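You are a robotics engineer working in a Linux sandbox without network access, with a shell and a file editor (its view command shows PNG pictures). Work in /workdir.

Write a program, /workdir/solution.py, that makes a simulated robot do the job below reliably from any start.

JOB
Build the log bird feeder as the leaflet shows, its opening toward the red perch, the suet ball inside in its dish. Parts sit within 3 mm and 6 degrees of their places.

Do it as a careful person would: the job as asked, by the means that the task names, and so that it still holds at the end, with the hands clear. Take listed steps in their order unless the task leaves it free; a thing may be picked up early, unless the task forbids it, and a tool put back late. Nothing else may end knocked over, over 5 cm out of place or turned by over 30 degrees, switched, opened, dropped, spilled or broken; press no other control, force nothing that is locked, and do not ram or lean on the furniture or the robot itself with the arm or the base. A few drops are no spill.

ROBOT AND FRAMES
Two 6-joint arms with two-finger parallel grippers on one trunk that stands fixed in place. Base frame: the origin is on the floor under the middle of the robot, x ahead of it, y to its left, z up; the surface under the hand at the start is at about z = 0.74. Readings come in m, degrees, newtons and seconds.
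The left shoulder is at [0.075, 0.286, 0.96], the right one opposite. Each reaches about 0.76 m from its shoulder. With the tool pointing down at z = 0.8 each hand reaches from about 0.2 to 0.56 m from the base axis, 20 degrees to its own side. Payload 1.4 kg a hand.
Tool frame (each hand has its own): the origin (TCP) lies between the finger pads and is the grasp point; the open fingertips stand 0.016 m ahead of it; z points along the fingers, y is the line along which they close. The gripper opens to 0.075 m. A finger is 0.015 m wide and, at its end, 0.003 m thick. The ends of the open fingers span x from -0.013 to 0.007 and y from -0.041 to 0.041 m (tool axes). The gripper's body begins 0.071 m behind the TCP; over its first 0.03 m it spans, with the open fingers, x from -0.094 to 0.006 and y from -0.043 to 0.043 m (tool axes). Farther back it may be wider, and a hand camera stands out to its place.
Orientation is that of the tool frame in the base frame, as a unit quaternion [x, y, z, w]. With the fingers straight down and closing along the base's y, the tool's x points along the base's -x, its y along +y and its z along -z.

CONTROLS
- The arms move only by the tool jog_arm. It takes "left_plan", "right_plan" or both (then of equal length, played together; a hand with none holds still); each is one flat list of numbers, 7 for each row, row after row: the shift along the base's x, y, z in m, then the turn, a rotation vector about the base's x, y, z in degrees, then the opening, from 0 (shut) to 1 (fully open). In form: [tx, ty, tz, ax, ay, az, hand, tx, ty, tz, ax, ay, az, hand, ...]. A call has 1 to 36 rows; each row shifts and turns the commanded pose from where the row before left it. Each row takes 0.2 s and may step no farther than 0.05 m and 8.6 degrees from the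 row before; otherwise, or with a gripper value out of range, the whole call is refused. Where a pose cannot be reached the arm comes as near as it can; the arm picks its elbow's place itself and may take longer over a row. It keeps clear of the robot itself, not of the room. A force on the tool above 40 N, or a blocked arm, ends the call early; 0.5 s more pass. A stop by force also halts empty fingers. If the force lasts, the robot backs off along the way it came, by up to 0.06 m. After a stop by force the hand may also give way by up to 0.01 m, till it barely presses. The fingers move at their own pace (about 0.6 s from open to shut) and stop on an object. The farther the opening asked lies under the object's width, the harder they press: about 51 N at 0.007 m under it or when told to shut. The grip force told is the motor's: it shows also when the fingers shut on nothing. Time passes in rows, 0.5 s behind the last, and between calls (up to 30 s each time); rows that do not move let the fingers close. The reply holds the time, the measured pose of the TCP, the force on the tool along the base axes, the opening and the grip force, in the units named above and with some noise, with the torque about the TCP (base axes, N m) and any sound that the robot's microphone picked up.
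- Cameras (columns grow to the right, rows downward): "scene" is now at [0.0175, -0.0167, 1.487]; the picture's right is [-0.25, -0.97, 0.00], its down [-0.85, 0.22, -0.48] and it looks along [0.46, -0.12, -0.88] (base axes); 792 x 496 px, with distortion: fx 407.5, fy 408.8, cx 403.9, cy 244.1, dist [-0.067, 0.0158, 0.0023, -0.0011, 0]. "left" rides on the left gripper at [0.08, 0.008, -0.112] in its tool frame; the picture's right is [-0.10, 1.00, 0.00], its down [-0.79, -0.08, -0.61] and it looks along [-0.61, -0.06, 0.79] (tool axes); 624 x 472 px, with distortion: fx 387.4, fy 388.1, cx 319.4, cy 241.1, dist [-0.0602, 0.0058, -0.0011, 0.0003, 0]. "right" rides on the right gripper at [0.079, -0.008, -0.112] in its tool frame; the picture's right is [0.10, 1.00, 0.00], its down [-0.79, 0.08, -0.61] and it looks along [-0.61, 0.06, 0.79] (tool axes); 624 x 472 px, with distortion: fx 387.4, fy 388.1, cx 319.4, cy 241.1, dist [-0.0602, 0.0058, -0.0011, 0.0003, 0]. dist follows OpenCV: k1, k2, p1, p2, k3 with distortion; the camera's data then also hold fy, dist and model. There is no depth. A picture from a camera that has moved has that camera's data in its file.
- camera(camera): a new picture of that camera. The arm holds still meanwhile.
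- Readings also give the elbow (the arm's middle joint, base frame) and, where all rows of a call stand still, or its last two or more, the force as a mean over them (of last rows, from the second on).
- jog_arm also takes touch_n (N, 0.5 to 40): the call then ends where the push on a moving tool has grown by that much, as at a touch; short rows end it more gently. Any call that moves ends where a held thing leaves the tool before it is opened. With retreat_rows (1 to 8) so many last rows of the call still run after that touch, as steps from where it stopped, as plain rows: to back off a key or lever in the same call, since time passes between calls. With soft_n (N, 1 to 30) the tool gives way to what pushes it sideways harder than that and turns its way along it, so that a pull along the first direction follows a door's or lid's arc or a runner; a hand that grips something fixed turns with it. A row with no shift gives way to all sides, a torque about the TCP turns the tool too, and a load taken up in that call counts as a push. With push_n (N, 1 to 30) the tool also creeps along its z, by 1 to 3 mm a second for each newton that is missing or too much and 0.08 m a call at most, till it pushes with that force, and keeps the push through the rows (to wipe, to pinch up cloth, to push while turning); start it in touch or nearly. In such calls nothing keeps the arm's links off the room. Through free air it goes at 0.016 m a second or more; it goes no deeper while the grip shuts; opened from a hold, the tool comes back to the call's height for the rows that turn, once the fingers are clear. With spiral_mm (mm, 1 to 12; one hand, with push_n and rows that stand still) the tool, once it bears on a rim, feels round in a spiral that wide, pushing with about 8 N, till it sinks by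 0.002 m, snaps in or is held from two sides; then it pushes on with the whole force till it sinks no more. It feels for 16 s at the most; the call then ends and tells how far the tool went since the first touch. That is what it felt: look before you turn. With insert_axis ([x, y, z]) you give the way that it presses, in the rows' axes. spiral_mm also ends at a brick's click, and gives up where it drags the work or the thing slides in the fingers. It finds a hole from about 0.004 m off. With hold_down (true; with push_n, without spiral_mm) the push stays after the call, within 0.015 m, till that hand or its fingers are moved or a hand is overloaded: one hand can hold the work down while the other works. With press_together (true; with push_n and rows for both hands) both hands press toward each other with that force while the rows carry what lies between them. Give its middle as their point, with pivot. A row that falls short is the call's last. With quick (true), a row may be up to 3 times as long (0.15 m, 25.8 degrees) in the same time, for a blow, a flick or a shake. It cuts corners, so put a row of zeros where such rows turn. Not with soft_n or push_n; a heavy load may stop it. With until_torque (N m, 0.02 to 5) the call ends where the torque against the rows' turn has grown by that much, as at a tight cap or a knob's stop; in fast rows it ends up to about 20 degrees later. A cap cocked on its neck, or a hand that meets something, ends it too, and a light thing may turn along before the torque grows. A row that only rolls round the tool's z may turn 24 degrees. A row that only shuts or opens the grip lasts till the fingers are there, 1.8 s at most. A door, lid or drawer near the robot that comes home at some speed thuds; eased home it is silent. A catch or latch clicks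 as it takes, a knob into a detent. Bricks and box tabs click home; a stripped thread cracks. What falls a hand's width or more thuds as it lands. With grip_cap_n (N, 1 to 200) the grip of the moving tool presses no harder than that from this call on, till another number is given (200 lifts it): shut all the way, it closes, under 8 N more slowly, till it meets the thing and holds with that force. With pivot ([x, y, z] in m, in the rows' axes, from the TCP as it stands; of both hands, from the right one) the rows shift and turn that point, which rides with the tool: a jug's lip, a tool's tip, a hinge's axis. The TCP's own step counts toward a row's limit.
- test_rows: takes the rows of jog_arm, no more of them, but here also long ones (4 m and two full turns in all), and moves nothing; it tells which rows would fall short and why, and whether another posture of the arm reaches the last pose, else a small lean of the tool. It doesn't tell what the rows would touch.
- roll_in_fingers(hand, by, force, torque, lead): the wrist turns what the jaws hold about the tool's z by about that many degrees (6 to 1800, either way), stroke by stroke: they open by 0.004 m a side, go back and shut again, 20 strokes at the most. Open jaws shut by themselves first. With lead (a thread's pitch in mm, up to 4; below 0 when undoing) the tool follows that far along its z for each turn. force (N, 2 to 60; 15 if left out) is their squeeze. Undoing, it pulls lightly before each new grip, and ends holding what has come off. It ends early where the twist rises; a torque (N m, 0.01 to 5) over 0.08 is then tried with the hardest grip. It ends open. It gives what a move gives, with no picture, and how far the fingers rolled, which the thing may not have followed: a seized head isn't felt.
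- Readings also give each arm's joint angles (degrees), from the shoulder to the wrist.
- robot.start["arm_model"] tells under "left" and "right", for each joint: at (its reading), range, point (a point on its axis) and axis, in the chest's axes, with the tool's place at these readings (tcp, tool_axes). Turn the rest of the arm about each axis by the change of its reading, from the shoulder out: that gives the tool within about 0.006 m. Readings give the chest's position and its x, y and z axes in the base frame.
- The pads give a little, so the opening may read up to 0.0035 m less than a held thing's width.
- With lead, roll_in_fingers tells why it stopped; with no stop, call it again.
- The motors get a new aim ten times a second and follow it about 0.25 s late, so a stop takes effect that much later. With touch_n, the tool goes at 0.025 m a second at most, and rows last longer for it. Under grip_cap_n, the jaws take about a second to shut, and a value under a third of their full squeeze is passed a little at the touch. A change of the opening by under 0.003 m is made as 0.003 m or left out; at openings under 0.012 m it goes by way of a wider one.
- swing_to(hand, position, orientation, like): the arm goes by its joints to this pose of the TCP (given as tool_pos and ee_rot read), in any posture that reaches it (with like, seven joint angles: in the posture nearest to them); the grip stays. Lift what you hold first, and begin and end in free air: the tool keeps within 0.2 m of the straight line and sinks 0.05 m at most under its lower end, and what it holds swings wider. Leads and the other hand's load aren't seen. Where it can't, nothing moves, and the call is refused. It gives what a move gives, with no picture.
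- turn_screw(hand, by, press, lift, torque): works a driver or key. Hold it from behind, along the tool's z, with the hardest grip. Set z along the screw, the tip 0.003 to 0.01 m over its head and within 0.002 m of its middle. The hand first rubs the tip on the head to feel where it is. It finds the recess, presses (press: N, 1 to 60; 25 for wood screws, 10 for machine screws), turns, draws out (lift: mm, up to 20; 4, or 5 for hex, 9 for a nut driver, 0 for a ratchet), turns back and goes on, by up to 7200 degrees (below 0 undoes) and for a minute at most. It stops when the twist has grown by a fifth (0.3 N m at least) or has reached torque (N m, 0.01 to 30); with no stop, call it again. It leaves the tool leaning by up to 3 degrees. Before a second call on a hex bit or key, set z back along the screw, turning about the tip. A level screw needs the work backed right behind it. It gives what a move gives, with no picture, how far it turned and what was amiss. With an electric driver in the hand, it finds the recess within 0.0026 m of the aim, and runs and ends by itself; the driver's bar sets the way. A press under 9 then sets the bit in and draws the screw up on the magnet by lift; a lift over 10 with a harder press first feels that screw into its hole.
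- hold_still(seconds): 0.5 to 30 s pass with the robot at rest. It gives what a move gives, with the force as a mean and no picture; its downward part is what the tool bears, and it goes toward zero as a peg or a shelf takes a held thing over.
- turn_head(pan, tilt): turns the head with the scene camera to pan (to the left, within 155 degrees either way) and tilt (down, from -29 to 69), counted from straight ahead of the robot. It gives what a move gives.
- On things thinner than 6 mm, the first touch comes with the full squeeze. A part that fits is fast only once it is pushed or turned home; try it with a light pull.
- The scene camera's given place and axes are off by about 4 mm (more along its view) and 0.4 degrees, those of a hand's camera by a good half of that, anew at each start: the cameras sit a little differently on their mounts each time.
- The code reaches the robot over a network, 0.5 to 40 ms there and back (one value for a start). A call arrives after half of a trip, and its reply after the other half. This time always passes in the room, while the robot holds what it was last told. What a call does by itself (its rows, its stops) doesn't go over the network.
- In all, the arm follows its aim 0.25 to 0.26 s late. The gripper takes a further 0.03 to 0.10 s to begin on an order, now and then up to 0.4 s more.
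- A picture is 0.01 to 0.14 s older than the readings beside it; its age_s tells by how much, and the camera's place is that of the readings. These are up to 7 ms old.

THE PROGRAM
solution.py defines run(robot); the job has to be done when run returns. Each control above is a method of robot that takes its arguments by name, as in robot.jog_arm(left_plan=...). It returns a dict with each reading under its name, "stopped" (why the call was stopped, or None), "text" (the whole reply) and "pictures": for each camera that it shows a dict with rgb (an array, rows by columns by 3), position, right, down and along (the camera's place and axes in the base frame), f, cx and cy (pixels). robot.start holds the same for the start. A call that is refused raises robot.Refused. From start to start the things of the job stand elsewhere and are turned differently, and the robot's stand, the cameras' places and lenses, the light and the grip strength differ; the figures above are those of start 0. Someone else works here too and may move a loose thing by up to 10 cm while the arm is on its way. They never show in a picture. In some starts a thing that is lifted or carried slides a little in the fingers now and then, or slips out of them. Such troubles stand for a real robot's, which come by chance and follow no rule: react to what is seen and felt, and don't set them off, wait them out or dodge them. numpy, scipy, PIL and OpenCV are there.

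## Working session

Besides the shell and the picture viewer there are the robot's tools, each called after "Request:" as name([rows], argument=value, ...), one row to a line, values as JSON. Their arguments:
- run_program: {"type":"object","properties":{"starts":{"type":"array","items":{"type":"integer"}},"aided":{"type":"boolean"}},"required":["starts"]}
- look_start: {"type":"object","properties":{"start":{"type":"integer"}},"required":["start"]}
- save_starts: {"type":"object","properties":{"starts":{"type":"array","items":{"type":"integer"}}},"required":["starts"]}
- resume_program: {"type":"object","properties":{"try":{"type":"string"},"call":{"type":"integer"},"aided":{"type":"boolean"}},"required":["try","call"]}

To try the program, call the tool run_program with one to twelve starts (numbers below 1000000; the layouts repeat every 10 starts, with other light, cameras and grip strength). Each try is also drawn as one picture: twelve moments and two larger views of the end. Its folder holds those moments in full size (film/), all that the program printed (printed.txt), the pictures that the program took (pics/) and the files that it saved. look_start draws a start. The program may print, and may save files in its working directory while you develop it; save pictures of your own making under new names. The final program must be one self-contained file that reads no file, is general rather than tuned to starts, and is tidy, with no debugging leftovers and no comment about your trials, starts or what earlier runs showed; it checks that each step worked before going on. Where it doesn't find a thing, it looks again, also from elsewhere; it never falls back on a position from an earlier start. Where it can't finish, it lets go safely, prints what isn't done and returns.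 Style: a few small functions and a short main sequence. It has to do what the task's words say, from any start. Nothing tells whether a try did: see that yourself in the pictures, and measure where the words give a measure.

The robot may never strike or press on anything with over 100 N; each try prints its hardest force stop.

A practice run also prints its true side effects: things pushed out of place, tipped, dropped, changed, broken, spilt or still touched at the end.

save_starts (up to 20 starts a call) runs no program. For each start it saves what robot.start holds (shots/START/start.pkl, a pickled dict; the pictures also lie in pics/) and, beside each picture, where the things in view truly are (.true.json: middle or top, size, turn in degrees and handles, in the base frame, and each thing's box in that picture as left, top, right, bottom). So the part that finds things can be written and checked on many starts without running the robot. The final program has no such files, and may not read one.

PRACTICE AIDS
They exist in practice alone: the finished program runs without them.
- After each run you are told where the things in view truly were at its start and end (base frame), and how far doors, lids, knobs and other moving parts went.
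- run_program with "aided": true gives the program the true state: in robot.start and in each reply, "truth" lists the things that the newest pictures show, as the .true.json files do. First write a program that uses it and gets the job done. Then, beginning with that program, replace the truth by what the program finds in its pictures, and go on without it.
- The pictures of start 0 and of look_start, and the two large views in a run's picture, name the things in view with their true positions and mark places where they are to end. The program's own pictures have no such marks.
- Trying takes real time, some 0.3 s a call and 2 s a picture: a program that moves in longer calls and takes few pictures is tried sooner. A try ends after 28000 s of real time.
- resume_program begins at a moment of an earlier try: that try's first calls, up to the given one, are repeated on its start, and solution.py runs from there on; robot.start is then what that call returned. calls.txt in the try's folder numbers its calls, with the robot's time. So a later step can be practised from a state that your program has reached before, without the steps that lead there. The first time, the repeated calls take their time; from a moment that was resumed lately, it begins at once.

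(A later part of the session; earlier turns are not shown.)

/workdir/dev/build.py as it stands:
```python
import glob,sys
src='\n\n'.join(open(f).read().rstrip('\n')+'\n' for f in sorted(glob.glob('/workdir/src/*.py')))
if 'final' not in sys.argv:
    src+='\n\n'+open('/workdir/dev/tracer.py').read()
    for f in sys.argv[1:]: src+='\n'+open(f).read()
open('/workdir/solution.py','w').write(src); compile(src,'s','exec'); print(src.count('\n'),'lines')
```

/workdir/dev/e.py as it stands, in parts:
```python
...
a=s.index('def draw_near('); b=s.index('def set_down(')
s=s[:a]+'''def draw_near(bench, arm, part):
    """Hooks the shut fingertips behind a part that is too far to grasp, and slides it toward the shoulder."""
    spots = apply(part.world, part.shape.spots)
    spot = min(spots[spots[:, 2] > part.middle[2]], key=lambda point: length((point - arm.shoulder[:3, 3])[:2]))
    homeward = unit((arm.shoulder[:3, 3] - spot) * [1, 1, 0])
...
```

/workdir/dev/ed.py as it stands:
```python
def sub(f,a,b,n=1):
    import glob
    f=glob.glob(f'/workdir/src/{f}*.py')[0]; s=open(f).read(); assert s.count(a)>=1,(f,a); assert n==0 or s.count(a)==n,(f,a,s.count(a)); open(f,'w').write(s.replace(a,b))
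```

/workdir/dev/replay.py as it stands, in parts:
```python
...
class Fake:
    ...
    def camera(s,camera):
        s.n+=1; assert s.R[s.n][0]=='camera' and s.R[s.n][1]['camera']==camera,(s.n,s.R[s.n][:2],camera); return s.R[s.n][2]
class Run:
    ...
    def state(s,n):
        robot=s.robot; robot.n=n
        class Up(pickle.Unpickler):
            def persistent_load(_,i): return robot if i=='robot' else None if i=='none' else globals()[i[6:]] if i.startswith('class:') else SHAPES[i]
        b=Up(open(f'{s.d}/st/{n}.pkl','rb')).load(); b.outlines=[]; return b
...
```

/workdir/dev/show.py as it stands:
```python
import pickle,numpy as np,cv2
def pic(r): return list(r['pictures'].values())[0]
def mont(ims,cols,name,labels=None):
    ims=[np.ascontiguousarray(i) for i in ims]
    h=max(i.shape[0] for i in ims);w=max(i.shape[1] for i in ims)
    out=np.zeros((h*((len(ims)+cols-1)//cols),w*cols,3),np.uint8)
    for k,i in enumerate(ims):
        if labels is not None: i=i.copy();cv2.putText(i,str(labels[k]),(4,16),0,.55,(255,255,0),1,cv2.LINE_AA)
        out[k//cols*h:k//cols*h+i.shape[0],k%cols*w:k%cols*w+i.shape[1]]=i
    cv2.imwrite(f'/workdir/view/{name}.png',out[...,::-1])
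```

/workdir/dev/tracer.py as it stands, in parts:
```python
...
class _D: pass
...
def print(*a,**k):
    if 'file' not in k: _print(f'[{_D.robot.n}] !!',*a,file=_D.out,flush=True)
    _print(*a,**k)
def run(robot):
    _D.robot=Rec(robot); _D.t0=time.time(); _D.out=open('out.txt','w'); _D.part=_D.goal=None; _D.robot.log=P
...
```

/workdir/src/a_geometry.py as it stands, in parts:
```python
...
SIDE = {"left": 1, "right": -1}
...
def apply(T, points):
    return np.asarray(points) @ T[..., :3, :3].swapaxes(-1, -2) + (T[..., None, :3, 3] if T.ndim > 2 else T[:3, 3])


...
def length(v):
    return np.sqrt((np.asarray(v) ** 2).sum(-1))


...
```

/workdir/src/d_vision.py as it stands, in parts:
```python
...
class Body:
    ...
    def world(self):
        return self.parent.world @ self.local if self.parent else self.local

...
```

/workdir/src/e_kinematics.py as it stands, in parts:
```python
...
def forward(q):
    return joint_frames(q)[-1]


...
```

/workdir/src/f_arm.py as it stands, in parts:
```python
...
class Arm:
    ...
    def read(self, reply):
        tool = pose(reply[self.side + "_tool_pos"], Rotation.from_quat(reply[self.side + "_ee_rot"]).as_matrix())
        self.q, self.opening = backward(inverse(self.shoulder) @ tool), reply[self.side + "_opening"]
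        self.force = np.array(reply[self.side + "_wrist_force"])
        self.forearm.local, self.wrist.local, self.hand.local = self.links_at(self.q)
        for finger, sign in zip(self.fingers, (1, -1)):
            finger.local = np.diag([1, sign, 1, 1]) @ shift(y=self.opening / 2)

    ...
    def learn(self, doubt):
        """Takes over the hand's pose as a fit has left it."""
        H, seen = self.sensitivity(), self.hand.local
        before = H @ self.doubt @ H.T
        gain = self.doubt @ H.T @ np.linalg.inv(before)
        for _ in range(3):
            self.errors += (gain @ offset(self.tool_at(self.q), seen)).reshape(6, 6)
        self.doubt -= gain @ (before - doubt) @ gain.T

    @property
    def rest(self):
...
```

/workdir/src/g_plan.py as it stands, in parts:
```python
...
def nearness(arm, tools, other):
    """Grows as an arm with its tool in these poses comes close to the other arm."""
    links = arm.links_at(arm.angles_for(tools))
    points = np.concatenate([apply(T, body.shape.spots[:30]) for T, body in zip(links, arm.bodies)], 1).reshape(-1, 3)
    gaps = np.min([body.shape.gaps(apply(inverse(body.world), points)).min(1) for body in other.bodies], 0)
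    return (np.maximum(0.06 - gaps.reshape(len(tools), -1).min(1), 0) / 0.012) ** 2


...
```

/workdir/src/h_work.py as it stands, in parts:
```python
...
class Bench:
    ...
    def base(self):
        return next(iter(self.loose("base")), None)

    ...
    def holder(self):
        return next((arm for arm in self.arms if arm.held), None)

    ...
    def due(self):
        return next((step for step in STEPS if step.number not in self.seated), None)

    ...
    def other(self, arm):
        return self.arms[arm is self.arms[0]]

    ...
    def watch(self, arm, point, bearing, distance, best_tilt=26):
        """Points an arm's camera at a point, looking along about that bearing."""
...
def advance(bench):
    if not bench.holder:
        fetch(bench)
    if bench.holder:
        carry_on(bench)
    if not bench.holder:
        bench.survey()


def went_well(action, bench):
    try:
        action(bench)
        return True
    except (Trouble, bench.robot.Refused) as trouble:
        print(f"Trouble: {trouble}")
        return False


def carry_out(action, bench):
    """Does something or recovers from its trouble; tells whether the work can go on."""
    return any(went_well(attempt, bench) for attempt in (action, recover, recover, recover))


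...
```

```bash
cd /workdir; cat src/dd_search.py; sed -n 1,170p src/b_shapes.py
```

```text
# ---------------------------------------------------------------- finding things on the table

FAINT_EDGES = {"dish": 0.55, "ball": 0.6, "leaflet": 0.6}


def on_plane(view, pixels, height=0.0):
    eye, rays = view.camera.world[:3, 3], view.rays(np.asarray(pixels, float))
    return eye + rays * ((TABLE_Z + height - eye[2]) / np.minimum(rays[:, 2], -0.05))[:, None]


def cloth_outline(view):
    cloth = cv2.morphologyEx((view.chances[..., CLOTH] > 0.7).astype(np.uint8), cv2.MORPH_OPEN, np.ones((7, 7)))
    return cv2.convexHull(np.argwhere(cloth.T >= cloth.max()).astype(np.int32))[:, 0]


class Search:
    """Finds things in a view by the pixels that their surfaces would cover; each pixel serves one thing only."""

    def __init__(self, view, known):
        self.view, self.known, self.dice = view, list(known), np.random.default_rng(0)
        self.gains = view.chances - 0.2 - 0.6 * view.chances[..., [CLOTH]]
        self.gains[[0, -1]] = self.gains[:, [0, -1]] = -0.05
        for body in known:
            self.strike(body)

    def keep_within(self, outline):
        self.gains[cv2.fillConvexPoly(np.zeros(self.gains.shape[:2], np.uint8), outline, 1) == 0] = -0.05

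    def strike(self, body):
        corners = self.view.project(apply(body.world, body.shape.corners))
        low, high = (np.clip(c, 0, self.view.size).astype(int) for c in (corners.min(0) - 3, corners.max(0) + 4))
        if (high > low).all():
            pixels = np.mgrid[low[0]:high[0], low[1]:high[1]].T
            owner = self.view.cast(self.view.rays(pixels.reshape(-1, 2).astype(float)), [body])[2]
            covered = cv2.dilate((owner == 0).reshape(pixels.shape[:2]).astype(np.uint8), np.ones((3, 3)))
            self.gains[low[1]:high[1], low[0]:high[0]][covered > 0] = -0.05

    def score(self, shape, T):
        """The gain of each pose, and the area that it shows."""
        seen = (inverse(self.view.camera.world) @ T).astype(np.float32)
        spots = apply(seen, shape.spots.astype(np.float32))
        toward = -(unit(spots.mean(1, keepdims=True)) @ seen[:, :3, :3])[:, 0]
        areas = np.maximum(toward @ shape.spot_normals.T, 0) * shape.spot_area / spots[..., 2] ** 2
        u, v = np.moveaxis(np.clip(self.view.pixels(spots) + 0.5, 0, self.view.size - 1).astype(int), -1, 0)
        return (self.gains[v, u, shape.spot_materials] * areas).sum(1), areas.sum(1)

    def guesses(self, kind, rest, near=None):
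        """Gain, kind and pose of the best matches for a thing that rests in the given way."""
        shape, dice = SHAPES[kind], self.dice
        seeds = np.argwhere(cv2.blur(self.gains[..., shape.materials[0]], (3, 3)).T > 0.35)
        if len(seeds) < 5:
            return []
        middle, radius = apply(rest, shape.middle), length(shape.high - shape.low) / 2
        centred = shift(-middle[0], -middle[1]) @ rest
        pixels = dice.choice(seeds, 4000) if near is None else near + dice.normal(0, 3, (500, 2))
        tries = np.c_[on_plane(self.view, pixels, middle[2])[:, :2], dice.uniform(0, 360, len(pixels))][None]
        origin, leash = tries[0, :, :2].mean(0), 9 if near is None else 0.025
        for step, count in ((0.25, 60), (0.15, 60), (0.1, 40), (0.06, 25), (0.03, 15), (0.015, 15), (0, 15)):
            gain = self.score(shape, on_table(*tries.reshape(-1, 3).T) @ centred)[0].reshape(tries.shape[:2])
            gain *= length(tries[..., :2] - origin) < leash
            order = np.argsort(-gain.max(0))[:count]
            best, gain = tries[gain.argmax(0)[order], order], gain.max(0)[order]
            scatter = dice.normal(size=(12, count, 3)) * dice.random((12, count, 3)) * [radius, radius, 1 / DEG] * step
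            tries = np.vstack([best[None], best + scatter])
        apart = length((best[:, None] - best) / [0.008, 0.008, 10]) > 1
        return [(gain[i], kind, on_table(*best[i]) @ centred) for i in range(len(best)) if apart[i, :i].all()][:3]

    def judged(self, kind, T):
        """Fits a guess to the picture's edges and rates it."""
        body = Body(T, kind)
        outline = fit([self.view], [body], {body: (T, leeway(body, 8, 8))}, (4, 2), self.known)[0][0]
        (gain,), (area,) = self.score(body.shape, body.local[None])
        share = outline.support([body])[0]
        return gain * share * uprightness(body), share > 0.35 * FAINT_EDGES.get(kind, 1) and gain > 0.15 * area, body

    def find(self, kinds):
        """Finds as many as it can of some things that share a colour."""
        kinds, found = list(kinds), []
        for _ in range(len(kinds) + 2):
            guesses = [guess for kind in dict.fromkeys(kinds) for guess in self.guesses(kind, np.eye(4))]
            if not guesses:
                break
            likeliest = max(guesses, key=itemgetter(0))[1]
            first = max((self.judged(kind, T) for _, kind, T in guesses if kind == likeliest), key=itemgetter(0))
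            near = self.view.project(first[2].middle)
            rivals = [guess for kind in dict.fromkeys(kinds) for rest in rests(kind) for guess in self.guesses(kind, rest, near)[:1]]
            _, sure, body = max([first, *(self.judged(kind, T) for _, kind, T in rivals)], key=itemgetter(0))
            self.strike(body)
            if sure:
                kinds.remove(body.kind)
                found.append(body)
                self.known.append(body)
        return found


class Clues:
    """What a view shows that the known things do not explain."""

    def __init__(self, view, known):
        self.view, view.camera = view, Body(view.camera.world)
        pixels = np.mgrid[:view.size[0]:2, :view.size[1]:2].T
        rays = view.rays(pixels.reshape(-1, 2).astype(float))
        self.distance, material, _ = (a.reshape(pixels.shape[:2]) for a in view.cast(rays, known))
        self.points = view.camera.world[:3, 3] + rays.reshape(*material.shape, 3) * self.distance[..., None]
        expected, chances = cv2.dilate(np.eye(OTHER + 1, dtype=np.uint8)[material], np.ones((3, 3))), view.chances[::2, ::2]
        self.gains = np.where(expected, -0.05, chances - 0.2 - 0.6 * (chances * expected).sum(2, keepdims=True))
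        on_cloth = cv2.fillConvexPoly(np.zeros(material.shape, np.uint8), cloth_outline(view) // 2, 1)
        self.gains[(on_cloth == 0) & (material == CLOTH)] = -0.05

    def seeds(self, material):
        return self.points[cv2.blur(self.gains[..., material], (3, 3)) > 0.3]

    def score(self, shape, T):
        seen = (inverse(self.view.camera.world) @ T).astype(np.float32)
        spots = apply(seen, shape.spots.astype(np.float32))
        toward, pixels = -(unit(spots.mean(1, keepdims=True)) @ seen[:, :3, :3])[:, 0], self.view.pixels(spots)
        u, v = np.moveaxis(np.clip(pixels + 1, 0, self.view.size - 1).astype(int) // 2, -1, 0)
        shown = self.view.holds(pixels) & (length(spots) < self.distance[v, u])
        return (np.where(shown, self.gains[v, u, shape.spot_materials], -0.08) * np.maximum(toward @ shape.spot_normals.T, 0)).mean(1)


def tumbled_poses(clues, kind):
    """The best matches for a part that may lie anyhow, also on other things."""
    shape, dice = SHAPES[kind], np.random.default_rng(0)
    seeds, size = np.vstack([clue.seeds(shape.materials[0]) for clue in clues]), shape.high - shape.low
    if len(seeds) < 3:
        return []
    tries = shift(*dice.choice(seeds, 8000).T) @ shift(z=dice.uniform(0.005, 0.035, 8000))
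    tries[:, :3, :3] = np.eye(3) if kind == "ball" else Rotation.random(8000, 0).as_matrix()
    for step, count in ((0.4, 150), (0.4, 120), (0.3, 100), (0.3, 80), (0.2, 60), (0.2, 50), (0.12, 40), (0.08, 30), (0.05, 30), (0, 30)):
        tries = tries.reshape(-1, *tries.shape[-3:])
        gain = sum(clue.score(shape, tries.reshape(-1, 4, 4) @ pose(-shape.middle)) for clue in clues).reshape(tries.shape[:2])
        order = np.argsort(-gain.max(0))[:count]
        best, gain = tries[gain.argmax(0)[order], order], gain.max(0)[order]
        scatter = dice.normal(size=(30, 6)) * dice.random((30, 6)) ** 2 * step * (np.arange(30) > 0)[:, None]
        tries = best @ np.array([nudge(row) for row in scatter * np.r_[0.02 + size / 3, np.array([4, 2, 2]) * (kind != "ball")]])[:, None]
    return list(best[gain > 0] @ pose(-shape.middle))


def locate(clues, kind, guesses, known):
    """Fits a part that may lie anyhow to several views; gives None where they do not bear it out."""
    def rated(T):
        part = Body(T, kind)
        outlines, _ = fit([clue.view for clue in clues], [part], {part: (T, spread(8, 0.01 if kind == "ball" else 12))}, (8, 4, 2), known)
        shares, amounts = np.array([outline.support([part]) for outline in outlines]).T
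        gain = sum(clue.score(part.shape, part.local[None])[0] for clue in clues) / len(clues)
        sunk = TABLE_Z - apply(part.local, part.shape.corners)[:, 2].min()
        sure = shares @ amounts > 0.25 * FAINT_EDGES.get(kind, 1) * (amounts.sum() + 10) and sunk < 0.006
        return sure * (shares - 0.1) @ amounts * max(gain + 0.05, 0.005) * uprightness(part), part

    results = [(0, None), *map(rated, [*guesses, *tumbled_poses(clues, kind)[:10]])]
    for changes in (turn("x", [90, 180, 270]), turn("z", [90, 180, 270]), shift(np.array([-20, -12, -6, 6, 12, 20]) * MM)):
        if part := max(results, key=itemgetter(0))[1]:
            middle = pose(part.shape.middle)
            results += map(rated, part.local @ middle @ changes @ inverse(middle) if kind != "ball" else [])
    return max(results, key=itemgetter(0))[1]


@functools.cache
def rests(kind):
    """The ways in which a thing can lie on the table."""
    turns = {"stub": [("x", 90), ("y", 90)], "roof": [("x", 164), ("x", 211)], "dish": [("x", 180)], "turret": [("x", 87)],
             "ball": [], "base": [], "leaflet": []}.get(kind, [("x", 90)])
    return [shift(z=-apply(T, SHAPES[kind].corners)[:, 2].min()) @ T for T in [np.eye(4), *(turn(*t) for t in turns)]]


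def uprightness(body):
    """Favours the way up that a thing is most likely to have."""
    return np.interp((body.world @ symmetries(body.kind))[:, 2, 2].max(), (-1, 0, 1), (0.3 if body.kind == "dish" else 0.6, 0.88, 1))


def lies_flat(body):
    heights = np.sort(apply(body.world, body.shape.corners)[:, 2]) - TABLE_Z
    return any(np.abs(heights - np.sort(apply(rest, body.shape.corners)[:, 2])).max() < 0.003 for rest in rests(body.kind))


def leeway(body, mm, degrees):
    """Covariance of a loose thing's step; what lies flat on the table stays so."""
    axes = block_diag(body.local[:3, :3], body.local[:3, :3])
    return axes.T @ spread([mm, mm, 0.05], [0.03, 0.03, degrees]) @ axes if lies_flat(body) else spread(mm, degrees)
# ---------------------------------------------------------------- shapes

CLOTH, PALE, OAK, DARK, SHINGLE, RED, GREEN, SLATE, METAL, OTHER = range(10)


class Shape:
    """A union of convex pieces (material, corners in mm, edge radius in mm), with points along its edges.

    Hollow edges get a radius below zero."""

    def __init__(self, pieces):
        hulls = [ConvexHull(np.array(corners, float) * MM) for _, corners, _ in pieces]
        planes = [np.unique(h.equations.round(6), axis=0) for h in hulls]
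        self.planes = np.vstack(planes)
        self.first_plane = np.cumsum([0] + [len(p) for p in planes[:-1]])
        self.materials = np.array([p[0] for p in pieces])
        corners = np.vstack([h.points for h in hulls])
        self.low, self.high = corners.min(0), corners.max(0)
        self.middle = (self.low + self.high) / 2
        rows = np.vstack([self.edge_rows(h, p[0], p[2] * MM) for h, p in zip(hulls, pieces)])
        self.points, self.along, self.face_a, self.face_b = (rows[:, i:i + 3] for i in (0, 3, 6, 9))
        self.spacing, self.radius, self.material, self.fellows = rows[:, 12], rows[:, 13], rows[:, 14].astype(int), rows[:, 15]
        self.corners = corners[ConvexHull(corners).vertices]
        self.sprinkle(hulls)

    def sprinkle(self, hulls, count=150):
        """Spreads spots evenly over the surface."""
        dice = np.random.default_rng(0)
        triangles = np.vstack([h.points[h.simplices] for h in hulls])
        normals = np.vstack([h.equations[:, :3] for h in hulls])
        materials = np.repeat(self.materials, [len(h.simplices) for h in hulls])
        areas = length(np.cross(triangles[:, 1] - triangles[:, 0], triangles[:, 2] - triangles[:, 0])) / 2
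        faces = dice.choice(len(areas), 2000, p=areas / areas.sum())
        points = (dice.dirichlet(np.ones(3), len(faces))[..., None] * triangles[faces]).sum(1)
        room = 1.0 * (self.gaps(points + normals[faces] * 0.2 * MM).min(1) > 0)
        self.spot_area, chosen = areas.sum() * room.mean() / count, []
        for _ in range(count):
            chosen.append(room.argmax())
            room = np.minimum(room, length(points - points[chosen[-1]]))
        self.spots, self.spot_normals, self.spot_materials = points[chosen], normals[faces[chosen]], materials[faces[chosen]]

    def edge_rows(self, hull, material, radius):
        rows = []
        for face, neighbours in enumerate(hull.neighbors):
            for k, other in enumerate(neighbours):
                a, b = hull.equations[[face, other], :3]
                if other < face or a @ b > 0.9999:
                    continue
                p, q = hull.points[np.delete(hull.simplices[face], k)]
                size = length(q - p)
                count = max(1, round(size / (2.5 * MM if size < 0.035 else 4 * MM)))
                rows += [np.r_[p + (q - p) * (i + 0.5) / count, (q - p) / size, a, b, size / count, radius, material, count]
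                         for i in range(count)]
        rows = np.array(rows)
        beside = unit(rows[:, 6:9] - rows[:, 9:12]) * 0.2 * MM
        same = self.materials == material
        beyond = (rows[:, 6:9] + rows[:, 9:12]) * 0.2 * MM
        on_a, on_b, on_both = (self.gaps(rows[:, :3] + step)[:, same].min(1) < 0 for step in (beside, -beside, beyond))
        hollow = on_both & (on_a != on_b) & (radius > MM)
        rows[on_a, 6:9] *= -1
        rows[on_b, 9:12] *= -1
        rows[hollow, 13] = -0.1 * MM
        return rows[hollow | ~(on_a | on_b)]

    def gaps(self, points):
        """How far each point lies outside each piece."""
        return np.maximum.reduceat(points @ self.planes[:, :3].T + self.planes[:, 3], self.first_plane, axis=1)

    def cast(self, origin, rays):
        """Distance and material of the first hit of each ray."""
        distance, material = np.full(len(rays), np.inf), np.zeros(len(rays), int)
        a, b = (self.low - origin) / (rays + 1e-12), (self.high - origin) / (rays + 1e-12)
        near = np.flatnonzero(np.minimum(a, b).max(1) < np.maximum(a, b).min(1))
        if len(near):
            slope = (rays[near] @ self.planes[:, :3].T).astype(np.float32) + 1e-12
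            reach = -(self.planes[:, :3] @ origin + self.planes[:, 3]).astype(np.float32) / slope
            enter = np.maximum.reduceat(np.where(slope < 0, reach, 0), self.first_plane, axis=1)
            leave = np.minimum.reduceat(np.where(slope > 0, reach, np.inf), self.first_plane, axis=1)
            enter[(enter >= leave) | (enter == 0)] = np.inf
            distance[near], material[near] = enter.min(1), self.materials[enter.argmin(1)]
        return distance, material


def box(xs, ys, zs):
    return list(itertools.product(xs, ys, zs))


def both(size, middle=0):
    return middle - size / 2, middle + size / 2


def circle(radius, z, x=0, y=0, sides=16):
    return [(x + radius * math.cos(a), y + radius * math.sin(a), z) for a in np.arange(sides) * math.tau / sides]


def tube(material, inner, outer, zs, sides=24):
    rings = np.array([circle(r, z, sides=sides) for r in (inner, outer) for z in zs])
    return [(material, np.vstack([rings[:, i - 1], rings[:, i]]), 0.5) for i in range(sides)]


def moved(pieces, T):
    return [(material, apply(T, corners), radius) for material, corners, radius in pieces]


def notched(material, size, notches, width=18, height=32, above=7, below=7):
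    cuts = [-size / 2, *(x for n in notches for x in both(19.6, n)), size / 2]
    return ([(material, box(cuts[i:i + 2], both(width), (0, height)), 1.7) for i in range(0, len(cuts), 2)]
            + [(material, box(both(19.6, n), both(width), (below, height - above)), 1.7) for n in notches])


def gable_pieces():
    cuts = (7.8, 35.2, 54.8, 70)
    half = [(PALE, [(x, y, z) for x in cuts[i:i + 2] for y in both(18) for z in (7 * (i == 1), 53 - x / 2)], 1.3)
            for i in range(3)]
    peg = circle(3.45, 0, sides=12) + circle(3.45, 9.7, sides=12) + circle(2, 11.7, sides=12)
    half += moved([(DARK, peg, 0)], shift(35.75, 0, 35.1) @ turn("y", ROOF_PITCH))
    return half + moved(half, turn("z", 180)) + [(PALE, box(both(15.6), both(18), (0, 40)), 1.3)]


def roof_pieces():
    holes = [(METAL, circle(4.3, 5, x, 15) + circle(4.3, 6.05, x, 15), 0) for x in (-65, 65)]
    return [(SHINGLE, box(both(210), both(84.4), (0, 6)), 0.6), (OAK, box(both(190), both(12, -13), (6, 20)), 1.3), *holes]


def turret_pieces():
    posts = [(RED, box(both(4, x), both(4, y), (20, 42)), 0) for x in both(20) for y in both(20)]
    waist = box(both(11), both(11), [51])
    return [(RED, box(both(24), both(24), (0, 20)), 0.6), (RED, box(both(28), both(28), (42, 43)) + waist, 0),
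            (RED, waist + [(0, 0, 66)], 0), (OAK, circle(7, 26, sides=8) + circle(3, 38, sides=8), 0), *posts]


def base_pieces():
    sill = notched(OAK, 180, (-65, 65), height=25, below=0)
    bar = moved([(RED, circle(3, -35, sides=10) + circle(3, 35, sides=10), 0)], shift(0, -75, 42.1) @ turn("y", 90))
    legs = [(RED, circle(3, 22, x, -75, 10) + circle(3, 38, x, -75, 10), 0) for x in (-40, 40)]
    return ([(SLATE, box(both(220), both(170), (0, 22)), 3)] + tube(OAK, 28.9, 33.2, (22, 28)) + bar + legs
            + moved(sill, shift(0, 45, 22)) + moved(sill, shift(0, -45, 22)))


def finger_pieces():
    cuts = [box((x, 8), ys, [z]) for z, x, ys in
            ((16, -6.3, (0.45, 1.8)), (-13.6, -32, (1.35, 7.1)), (-50.2, -57.4, (2.5, 22.3)), (-63, -72, (2.9, 25)))]
    return [(METAL, a + b, 0) for a, b in zip(cuts, cuts[1:])]


def palm_pieces():
    camera = moved([(METAL, box(both(22), both(38), (-24, -4)), 0)], shift(80, 0, -112) @ turn("y", -37.6))
    return [(METAL, box((-94, 8), both(90), (-101, -61)), 0), (METAL, circle(31, -100, -44, sides=8) + circle(31, -195, -44, sides=8), 0),
            (METAL, box((-20, 85), both(10), (-131, -123)), 0), *camera]


ROOF_PITCH = math.atan(0.5) / DEG
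SHAPES = {kind: Shape(pieces) for kind, pieces in {
    "cross": notched(PALE, 140, (-45, 45)),
    "long": notched(OAK, 180, (-65, 65)),
    "stub": notched(OAK, 50, (0,)),
    "gable": gable_pieces(),
    "ridge": notched(DARK, 210, (-65, 65), 14, 30, above=0) + [(DARK, box(both(7.8), both(7.8), (30, 44)), 1.2)],
    "roof": roof_pieces(),
    "turret": turret_pieces(),
    "dish": [(GREEN, circle(26.2, 0, sides=32) + circle(24, 20, sides=32), 0)],
    "ball": [(PALE, [c for a in np.arange(-84, 90, 14) * DEG
                     for c in circle(20.5 * math.cos(a), 20 + 20.5 * math.sin(a), sides=20)], 0)],
    "base": base_pieces(),
    "leaflet": moved([(PALE, box(both(420), (0, 3), (0, 297)), 0)], turn("x", -30)),
    "finger": finger_pieces(),
    "palm": palm_pieces(),
    "wrist": [(METAL, box((-35, 100), both(66), (-108, 35)), 0)],
    "forearm": [(METAL, box((-35, 0), both(90), (-35, 80)) + box([270], both(70), (25, 95)), 0)],
}.items()}
```

```bash
cd /workdir/dev; export OMP_NUM_THREADS=1; cat ed.py; cat lib.py; cat rec.py; python - <<'E'
from ed import sub
sub('h','''    except (Trouble, bench.robot.Refused) as trouble:''','''    except (Trouble, bench.robot.Refused, ValueError, LookupError, cv2.error) as trouble:''')
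sub('h','''    if bench.holder:
        bench.holder.good_hold = False
        carry_out(advance, bench)
''','''    for _ in range(3):
        if bench.holder:
            bench.holder.good_hold = False
            carry_out(advance, bench)
''')
s=open('tracer.py').read()
s=s.replace('''    if 'file' not in k: _print(f'[{_D.robot.n}] !!',*a,file=_D.out,flush=True)
''','''    if 'file' not in k: _print(f'[{_D.robot.n}] !!',*a,file=_D.out,flush=True)
    if 'file' not in k and sys.exc_info()[0] not in (None,Trouble): _print('!! CAUGHT',traceback.format_exc(),file=_D.out,flush=True)
''')
open('tracer.py','w').write(s)
E
```

```text
def sub(f,a,b,n=1):
    import glob
    f=glob.glob(f'/workdir/src/{f}*.py')[0]; s=open(f).read(); assert s.count(a)>=1,(f,a); assert n==0 or s.count(a)==n,(f,a,s.count(a)); open(f,'w').write(s.replace(a,b))
import sys,pickle,time,json,glob; sys.path.insert(0,'/workdir/dev')
for f in sorted(glob.glob('/workdir/src/*.py')): exec(compile(open(f).read(),f,'exec'))
from show import *
np.set_printoptions(precision=2,suppress=True,linewidth=190)
U=np.array([1e3,1e3,1e3,1/DEG,1/DEG,1/DEG])
KIND={'pale cross log':'cross','long log':'long','corner stub':'stub','pale gable':'gable','dark ridge beam':'ridge','shingle roof panel':'roof','red bell turret':'turret','green feed dish':'dish','suet ball':'ball'}
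def true_parts(s):
    T={}
    for c in ('scene','left','right'):
        for t in json.load(open(f'/workdir/shots/{s%10}/pics/000_{c}.true.json'))['things']: T[tuple(t['centre'])]=(KIND[t['name']],on_table(*t['centre'][:2],t['yaw']))
    return list(T.values())
def draw(o,s=2):
    v=o.view; im=cv2.resize((255*(v.rgb/255)**.7).astype(np.uint8),None,fx=s,fy=s,interpolation=cv2.INTER_CUBIC)
    at=v.project(o.placed()[0])
    for p,r in zip(at,o.rim): cv2.circle(im,tuple(np.round(((p+.5)*s-.5)*8).astype(int)),8 if s>1.2 else 3,(0,255,255) if r else (0,0,255),-1,cv2.LINE_AA,3)
    return im
def cam_pose(p): return pose(p['position'],Rotation.from_matrix(np.stack([p['right'],p['down'],p['along']],1)).as_matrix())
import time,pickle,numpy as np,cv2
class Rec:
    """wraps robot: logs calls, keeps pictures on disk"""
    def __init__(s,robot): s._r=robot; s.start=robot.start; s.Refused=robot.Refused; s.n=0; s.f=open('rec.pkl','wb'); s.part=0; s.spent=0; s.last=robot.start; s.truth=robot.start.get('truth'); pickle.dump(('start',{},robot.start),s.f)
    def __getattr__(s,name):
        def call(**k):
            t=time.time(); r=getattr(s._r,name)(**k); s.n+=1; s.spent+=time.time()-t
            if name!='camera': s.last=r
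            else: s.truth=r.get('truth')
            odd={a:b for a,b in r.items() if b and not a.startswith(('left_','right_','left joints','right joints','chest','head')) and a not in('text','clock','truth','pictures','taken')}
            if odd and 'log' in s.__dict__: s.log('  ROBOT',name,odd)
            if s.f.tell()>36e6: s.part+=1; s.f=open(f'rec.pkl{s.part}','wb')
            pickle.dump((name,k,r),s.f); s.f.flush(); return r
        return call
def load(path):
    import os
    for i in range(99):
        if not os.path.exists(path+str(i or '')): return
        f=open(path+str(i or ''),'rb')
        while True:
            try: yield pickle.load(f)
            except EOFError: break
```

```bash
cd /workdir/dev; export OMP_NUM_THREADS=1; cat > smoke.py <<'E'
from replay import *
import re
def fake_jog(b):
    def jog(**k):
        side=[s for s in SIDE if s+'_plan' in k][0]; arm=[a for a in b.arms if a.side==side][0]
        T=arm.shoulder@forward(arm.aim)
        return {side+'_tool_pos':T[:3,3],side+'_ee_rot':Rotation.from_matrix(T[:3,:3]).as_quat(),side+'_opening':arm.grip,side+'_wrist_force':[0,0,0],'stopped':None,'text':''}
    return jog
for name in sys.argv[1:]:
    R=Run(name); L=open(R.d+'/out.txt').read().split('\n')
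    for i,l in enumerate(L):
        if ' SEAT ' in l:
            n=int(re.match(r'\[(\d+)',L[i+1]).group(1))-2
            if n not in R.states: continue
            b=R.state(n); R.robot.jog_arm=fake_jog(b); arm=b.holder; h=b.other(arm); old=h.hand.world.copy()
            n0=nearness(h,old[None],arm)[0]
            t=time.time(); pt=apply(b.base.world@b.due.seat,arm.held.shape.middle)
            b.watch(h,pt,-55*SIDE[h.side],0.38)
            print(name,n,arm.held.kind,arm.side,'near %.1f -> %.1f'%(n0,nearness(h,h.hand.world[None],arm)[0]),'moved',(h.hand.world-old)[:3,3].round(3)*1e3,'dist %.2f'%length(h.camera.world[:3,3]-pt),'%.1fs'%(time.time()-t))
E
python smoke.py 24_1002 24_1005
```

```text
24_1002 42 dish left near 0.0 -> 0.0 moved [ 1.  1. -2.] dist 0.38 0.1s
24_1002 92 ball right near 0.0 -> 0.0 moved [ -0.   4. -11.] dist 0.38 0.1s
24_1002 119 cross left near 0.0 -> 0.0 moved [ 0.  2. -3.] dist 0.38 0.1s
24_1002 150 cross right near 0.1 -> 0.0 moved [-12.  10. -21.] dist 0.38 0.1s
24_1002 183 long right near 0.0 -> 0.0 moved [ 3. -4. -4.] dist 0.38 0.1s
24_1002 223 stub left near 0.0 -> 0.0 moved [-5.  0. -6.] dist 0.38 0.1s
24_1002 254 stub right near 0.0 -> 0.0 moved [-0. -1. -3.] dist 0.38 0.1s
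24_1002 284 cross left near 0.0 -> 0.0 moved [ 4.  5. -6.] dist 0.38 0.1s
24_1002 328 cross right near 4.3 -> 0.0 moved [ -9.  11. -21.] dist 0.38 0.1s
24_1002 356 long right near 0.0 -> 0.0 moved [ 310. -404.   16.] dist 0.38 0.1s
24_1002 378 long right near 0.0 -> 0.0 moved [ 2. -3. -2.] dist 0.38 0.1s
24_1002 414 long right near 0.1 -> 0.0 moved [-27. -30.  -2.] dist 0.38 0.1s
24_1002 445 gable left near 0.0 -> 0.0 moved [-3. -1. -6.] dist 0.38 0.1s
24_1002 484 gable left near 1.5 -> 0.0 moved [-13. -16. -24.] dist 0.38 0.1s
24_1002 518 ridge right near 0.0 -> 0.0 moved [-0. -2.  1.] dist 0.38 0.1s
24_1002 563 roof right near 0.0 -> 0.0 moved [-6. -1. -1.] dist 0.38 0.1s
24_1002 591 roof right near 10.7 -> 0.0 moved [-20.  18. -19.] dist 0.40 0.1s
24_1002 622 turret right near 0.0 -> 0.0 moved [-1. -1. -0.] dist 0.38 0.1s
24_1005 39 dish right near 0.0 -> 0.0 moved [ 1. -2. -5.] dist 0.38 0.2s
24_1005 64 ball right near 0.0 -> 0.0 moved [ 0.  1. -8.] dist 0.38 0.1s
24_1005 102 cross right near 0.1 -> 0.0 moved [ -5.   9. -20.] dist 0.38 0.1s
24_1005 130 cross right near 0.2 -> 0.0 moved [40. 20. -3.] dist 0.38 0.1s
24_1005 158 long right near 0.0 -> 0.0 moved [ 2. -6. -0.] dist 0.38 0.1s
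24_1005 183 stub right near 0.0 -> 0.0 moved [ 3. -4. -1.] dist 0.38 0.1s
24_1005 215 stub right near 0.0 -> 0.0 moved [ 4. -4. -2.] dist 0.38 0.1s
24_1005 246 cross right near 0.0 -> 0.0 moved [ 3. -2. -5.] dist 0.38 0.1s
24_1005 275 cross right near 0.0 -> 0.0 moved [ 1. -2. -3.] dist 0.40 0.1s
24_1005 306 long right near 0.0 -> 0.0 moved [-1. -0. -5.] dist 0.38 0.1s
24_1005 335 long right near 0.7 -> 0.0 moved [ -9.  14. -24.] dist 0.38 0.1s
24_1005 380 gable right near 0.0 -> 0.0 moved [-3.  3. -6.] dist 0.38 0.1s
24_1005 424 gable right near 0.0 -> 0.0 moved [ 1. -0. -7.] dist 0.38 0.1s
24_1005 449 ridge right near 0.0 -> 0.0 moved [-2.  0. -6.] dist 0.38 0.1s
24_1005 494 roof right near 0.0 -> 0.0 moved [ 0. -5.  0.] dist 0.38 0.1s
24_1005 524 roof right near 0.7 -> 0.0 moved [-7. 11. 10.] dist 0.40 0.1s
24_1005 552 turret right near 0.0 -> 0.0 moved [-0. -3.  1.] dist 0.38 0.1s
```

```bash
cd /workdir/dev; python build.py final; cp -r ../src ../bak/src025; cp ../solution.py ../bak/final025.py; python -m pyflakes ../solution.py 2>&1 | head; grep -n "open(\|pickle\|import " ../solution.py
```

```text
1866 lines
python3.13: No module named pyflakes
1:import functools
2:import itertools
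3:import math
4:from collections import Counter, namedtuple
5:from operator import itemgetter
7:import cv2
8:import numpy as np
9:from scipy.linalg import block_diag
10:from scipy.spatial import ConvexHull
11:from scipy.spatial.transform import Rotation
```

Request:
run_program(starts=[2001,2006,2009,2000])

```text
start 2001: the program ran to its end; ended at 1350 s after 686 calls; force stops 0; side effects: none; picture: runs/025_start2001/film.png
truly, at the start (base frame, m): pale cross log middle [0.47, -0.042, 0.756], turned -6.0 degrees; pale cross log middle [0.467, 0.004, 0.756], turned 0.0 degrees; pale cross log middle [0.341, 0.066, 0.756], turned -17.0 degrees; pale cross log middle [0.494, 0.082, 0.756], turned -32.0 degrees; long log middle [0.486, -0.356, 0.756], turned 1.0 degrees; long log middle [0.497, -0.395, 0.756], turned 2.0 degrees; long log middle [0.439, -0.437, 0.756], turned 179.0 degrees; corner stub middle [0.399, -0.546, 0.756], turned -52.0 degrees; corner stub middle [0.662, -0.576, 0.756], turned 163.0 degrees; pale gable middle [0.616, 0.089, 0.764], turned -93.0 degrees; pale gable middle [0.752, 0.127, 0.764], turned -6.0 degrees; dark ridge beam middle [0.453, -0.48, 0.762], turned 3.0 degrees; shingle roof panel middle [0.548, 0.268, 0.75], turned 153.0 degrees; shingle roof panel middle [0.572, -0.682, 0.75], turned -165.0 degrees; red bell turret middle [0.649, -0.329, 0.773], turned -79.0 degrees; green feed dish middle [0.655, -0.034, 0.75], turned -78.0 degrees
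truly, at the end (base frame, m): pale cross log middle [0.505, -0.135, 0.825], turned -1.0 degrees; pale cross log middle [0.505, -0.265, 0.825], turned 0.0 degrees; pale cross log middle [0.505, -0.135, 0.789], turned 0.0 degrees; pale cross log middle [0.506, -0.266, 0.789], turned 0.0 degrees; long log middle [0.55, -0.2, 0.807], turned -90.0 degrees; long log middle [0.46, -0.199, 0.843], turned -91.0 degrees; long log middle [0.55, -0.2, 0.843], turned 89.0 degrees; corner stub middle [0.46, -0.134, 0.807], turned 90.0 degrees; pale gable middle [0.505, -0.264, 0.869], turned -1.0 degrees; pale gable middle [0.505, -0.134, 0.869], turned -1.0 degrees; dark ridge beam middle [0.505, -0.199, 0.9], turned -90.0 degrees; shingle roof panel middle [0.56, -0.199, 0.882], turned 90.0 degrees; shingle roof panel middle [0.45, -0.198, 0.882], turned -90.0 degrees; red bell turret middle [0.505, -0.199, 0.941], turned -90.0 degrees
Trouble: the cross has slipped out of the fingers

start 2006: the program ran to its end; ended at 1151 s after 585 calls; force stops 0; side effects: none; picture: runs/025_start2006/film.png
truly, at the start (base frame, m): pale cross log middle [0.398, -0.106, 0.756], turned 176.0 degrees; pale cross log middle [0.429, -0.059, 0.756], turned -7.0 degrees; pale cross log middle [0.256, -0.023, 0.756], turned -2.0 degrees; pale cross log middle [0.464, 0.014, 0.756], turned -159.0 degrees; long log middle [0.314, -0.576, 0.756], turned 100.0 degrees; long log middle [0.475, -0.462, 0.756], turned -2.0 degrees; long log middle [0.5, -0.5, 0.756], turned -1.0 degrees; corner stub middle [0.519, -0.579, 0.756], turned 19.0 degrees; corner stub middle [0.652, -0.433, 0.756], turned -58.0 degrees; pale gable middle [0.588, -0.011, 0.764], turned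 -91.0 degrees; pale gable middle [0.753, 0.006, 0.764], turned 1.0 degrees; dark ridge beam middle [0.522, -0.534, 0.762], turned 0.0 degrees; shingle roof panel middle [0.444, 0.222, 0.75], turned 147.0 degrees; shingle roof panel middle [0.545, -0.694, 0.75], turned -173.0 degrees; red bell turret middle [0.659, -0.495, 0.773], turned 74.0 degrees; green feed dish middle [0.649, -0.145, 0.75], turned -15.0 degrees
truly, at the end (base frame, m): pale cross log middle [0.506, -0.185, 0.789], turned 180.0 degrees; pale cross log middle [0.505, -0.315, 0.789], turned 0.0 degrees; pale cross log middle [0.505, -0.185, 0.825], turned 180.0 degrees; pale cross log middle [0.506, -0.314, 0.825], turned 180.0 degrees; long log middle [0.551, -0.249, 0.807], turned -90.0 degrees; long log middle [0.55, -0.249, 0.843], turned -90.0 degrees; long log middle [0.461, -0.249, 0.843], turned 90.0 degrees; corner stub middle [0.46, -0.185, 0.807], turned 90.0 degrees; pale gable middle [0.506, -0.184, 0.869], turned 0.0 degrees; pale gable middle [0.506, -0.314, 0.869], turned -180.0 degrees; dark ridge beam middle [0.506, -0.249, 0.9], turned 90.0 degrees; shingle roof panel middle [0.561, -0.249, 0.882], turned 90.0 degrees; shingle roof panel middle [0.452, -0.249, 0.882], turned -89.0 degrees; red bell turret middle [0.506, -0.249, 0.941], turned 89.0 degrees
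Trouble: the left arm cannot get there

start 2009: the program ran to its end; ended at 1169 s after 592 calls; force stops 0; side effects: none; picture: runs/025_start2009/film.png
truly, at the start (base frame, m): pale cross log middle [0.43, 0.004, 0.756], turned 1.0 degrees; pale cross log middle [0.351, -0.097, 0.756], turned -66.0 degrees; pale cross log middle [0.445, 0.11, 0.756], turned -3.0 degrees; pale cross log middle [0.404, 0.165, 0.756], turned -9.0 degrees; long log middle [0.438, -0.307, 0.756], turned -2.0 degrees; long log middle [0.41, -0.523, 0.756], turned -126.0 degrees; long log middle [0.542, -0.398, 0.756], turned -10.0 degrees; corner stub middle [0.559, -0.503, 0.756], turned -176.0 degrees; corner stub middle [0.658, -0.264, 0.756], turned 57.0 degrees; pale gable middle [0.471, 0.045, 0.764], turned 177.0 degrees; pale gable middle [0.632, 0.151, 0.764], turned 2.0 degrees; dark ridge beam middle [0.519, -0.346, 0.762], turned -2.0 degrees; shingle roof panel middle [0.496, 0.32, 0.75], turned -39.0 degrees; shingle roof panel middle [0.735, -0.604, 0.75], turned -144.0 degrees; red bell turret middle [0.635, -0.115, 0.773], turned -99.0 degrees; green feed dish middle [0.658, 0.013, 0.75], turned -102.0 degrees
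truly, at the end (base frame, m): pale cross log middle [0.507, -0.216, 0.825], turned 0.0 degrees; pale cross log middle [0.506, -0.085, 0.789], turned 0.0 degrees; pale cross log middle [0.505, -0.085, 0.825], turned 0.0 degrees; pale cross log middle [0.505, -0.215, 0.789], turned 0.0 degrees; long log middle [0.551, -0.15, 0.843], turned 91.0 degrees; long log middle [0.551, -0.151, 0.807], turned -90.0 degrees; long log middle [0.461, -0.15, 0.843], turned 90.0 degrees; corner stub middle [0.46, -0.085, 0.807], turned -90.0 degrees; pale gable middle [0.506, -0.085, 0.869], turned 180.0 degrees; pale gable middle [0.506, -0.214, 0.869], turned -180.0 degrees; dark ridge beam middle [0.506, -0.15, 0.9], turned -90.0 degrees; shingle roof panel middle [0.561, -0.15, 0.882], turned 90.0 degrees; shingle roof panel middle [0.451, -0.149, 0.882], turned -90.0 degrees; red bell turret middle [0.506, -0.15, 0.941], turned -180.0 degrees

start 2000: the program ran to its end; ended at 1385 s after 726 calls; force stops 0; side effects: none; picture: runs/025_start2000/film.png
truly, at the start (base frame, m): pale cross log middle [0.647, -0.247, 0.756], turned -61.0 degrees; pale cross log middle [0.335, -0.08, 0.756], turned 2.0 degrees; pale cross log middle [0.389, 0.029, 0.756], turned -17.0 degrees; pale cross log middle [0.503, 0.221, 0.756], turned 2.0 degrees; long log middle [0.504, -0.393, 0.756], turned 11.0 degrees; long log middle [0.246, -0.298, 0.756], turned -100.0 degrees; long log middle [0.384, -0.454, 0.756], turned -6.0 degrees; corner stub middle [0.496, -0.58, 0.756], turned 37.0 degrees; corner stub middle [0.41, -0.555, 0.756], turned 118.0 degrees; pale gable middle [0.571, 0.071, 0.764], turned -81.0 degrees; pale gable middle [0.675, 0.045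, 0.764], turned -91.0 degrees; dark ridge beam middle [0.525, -0.502, 0.762], turned 0.0 degrees; shingle roof panel middle [0.352, 0.196, 0.75], turned -78.0 degrees; shingle roof panel middle [0.554, -0.671, 0.75], turned -178.0 degrees; red bell turret middle [0.724, -0.537, 0.773], turned 122.0 degrees; green feed dish middle [0.65, -0.097, 0.75], turned -168.0 degrees
truly, at the end (base frame, m): pale cross log middle [0.505, -0.265, 0.825], turned 0.0 degrees; pale cross log middle [0.505, -0.135, 0.789], turned 0.0 degrees; pale cross log middle [0.506, -0.265, 0.789], turned 0.0 degrees; pale cross log middle [0.505, -0.135, 0.825], turned 0.0 degrees; long log middle [0.55, -0.2, 0.807], turned 90.0 degrees; long log middle [0.461, -0.2, 0.843], turned 90.0 degrees; long log middle [0.551, -0.199, 0.843], turned -90.0 degrees; corner stub middle [0.46, -0.135, 0.807], turned -90.0 degrees; pale gable middle [0.505, -0.135, 0.869], turned 1.0 degrees; pale gable middle [0.506, -0.265, 0.869], turned 0.0 degrees; dark ridge beam middle [0.511, -0.199, 0.9], turned 91.0 degrees; shingle roof panel middle [0.561, -0.2, 0.882], turned 91.0 degrees; shingle roof panel middle [0.451, -0.2, 0.882], turned -89.0 degrees; red bell turret middle [0.493, -0.168, 0.913], turned 176.0 degrees
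Trouble: the turret does not sit right
Trouble: the turret does not sit right
Trouble: the turret cannot be grasped where it lies
Trouble: the turret cannot be grasped where it lies
Trouble: the turret cannot be grasped where it lies
Trouble: the turret cannot be grasped where it lies
Trouble: the turret cannot be grasped where it lies
Trouble: the turret cannot be grasped where it lies
Trouble: the turret cannot be grasped where it lies
Trouble: the turret cannot be grasped where it lies
Trouble: the turret cannot be grasped where it lies
Trouble: the turret cannot be grasped where it lies
Trouble: the turret cannot be grasped where it lies
Trouble: the turret cannot be grasped where it lies
Trouble: the turret cannot be grasped where it lies
Trouble: the turret cannot be grasped where it lies
Not done: turret
```

View /workdir/runs/025_start2000/film.png

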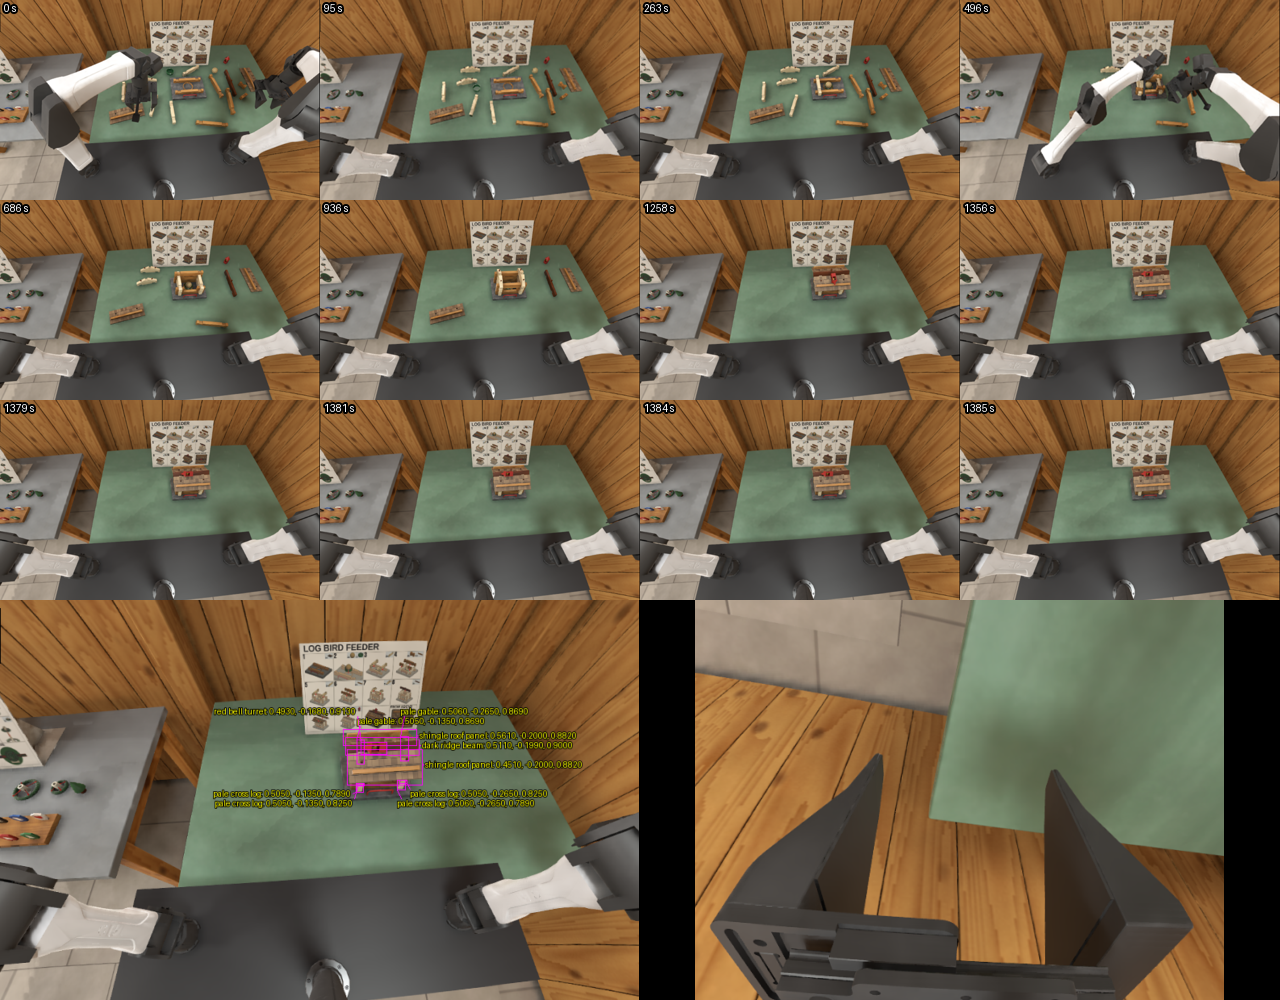

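```bash
cd /workdir/runs/025_start2000; ls; ls film; ls pics | wc -l; ls pics | tail -5; sed -n 1,5p calls.txt | cut -c1-300; cat ../../dev/mont.py ../../dev/show.py
```

```text
calls.txt
film
film.png
pics
printed.txt
solution.py
00_0s.png
01_95s.png
02_263s.png
03_496s.png
04_686s.png
05_936s.png
06_1258s.png
07_1356s.png
08_1379s.png
09_1381s.png
10_1384s.png
11_1385s.png
724
776_scene.png
777_scene.json
777_scene.png
778_scene.json
778_scene.png
1 3.8 s jog_arm
2 6.4 s jog_arm
3 6.4 s camera
4 15.5 s turn_head
5 15.5 s camera
import pickle, numpy as np, cv2, sys
ims=[pickle.load(open(f'shots/{i}/start.pkl','rb'))['pictures']['scene']['rgb'][:400] for i in range(10)]
for k,(a,b) in enumerate([(0,6),(6,10)]):
    s=ims[a:b]
    m=np.vstack([np.hstack(s[i:i+2]) for i in range(0,len(s),2)])
    cv2.imwrite(f'view/m{k}.png',m[...,::-1])
import pickle,numpy as np,cv2
def pic(r): return list(r['pictures'].values())[0]
def mont(ims,cols,name,labels=None):
    ims=[np.ascontiguousarray(i) for i in ims]
    h=max(i.shape[0] for i in ims);w=max(i.shape[1] for i in ims)
    out=np.zeros((h*((len(ims)+cols-1)//cols),w*cols,3),np.uint8)
    for k,i in enumerate(ims):
        if labels is not None: i=i.copy();cv2.putText(i,str(labels[k]),(4,16),0,.55,(255,255,0),1,cv2.LINE_AA)
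        out[k//cols*h:k//cols*h+i.shape[0],k%cols*w:k%cols*w+i.shape[1]]=i
    cv2.imwrite(f'/workdir/view/{name}.png',out[...,::-1])
```

```bash
cd /workdir/runs/025_start2000; ls pics/*.png | sed 's/pics\///; s/.png//; s/_left/l/; s/_right/r/; s/_scene/S/' | awk '{printf "%s ",$1}' | tail -c 900; echo; cat pics/776_scene.json | head -c 600; grep -n "camera" calls.txt | tail -3
```

```text
421r 422l 424r 425l 428r 429l 431r 432l 435r 436l 439S 441l 443l 445l 449l 452l 453r 455l 456r 459l 460r 462l 463r 465l 466r 469l 470r 473S 476l 478l 480l 482l 484l 486l 490l 493l 495l 500S 502r 504r 508r 511r 512l 514r 515l 517r 518l 520r 521l 525r 526l 529S 531r 533r 537r 540r 541l 543r 544l 546r 547l 549r 550l 553r 554l 558S 560l 562l 566l 569r 570l 572r 573l 575r 576l 581r 582l 587r 588l 590r 591l 593r 594l 596r 597l 600r 601l 604S 606r 608r 610r 614r 617r 618l 620r 621l 623r 624l 626r 627l 630r 631l 635S 637r 639r 641r 645r 648r 649l 651r 652l 654r 655l 657r 658l 660r 661l 663r 664l 667r 668l 670r 671l 674r 675l 678r 679l 681r 682l 684r 685l 688r 689l 691r 692l 694r 695l 702S 704S 706S 709r 711r 714r 716r 720r 723r 724l 726r 727l 729r 730l 732r 733l 735r 736l 739r 740l 743r 744l 746r 747l 754S 756S 758S 761r 763r 765S 766S 767S 768S 769S 770S 771S 772S 773S 774S 775S 776S 777S 778S 
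{"position": [0.0206, -0.0048, 1.488], "right": [-0.0719, -0.9974, 0.0], "down": [-0.8676, 0.0625, -0.4934], "along": [0.4921, -0.0355, -0.8698], "f": 327.6, "cx": 403.9, "cy": 244.1, "fy": 328.6, "dist": [-0.067, 0.0158, 0.0023, -0.0011, 0], "model": "radial", "age_s": 0.119}724:724 1384.4 s camera
725:725 1384.9 s camera
726:726 1385.3 s camera
```

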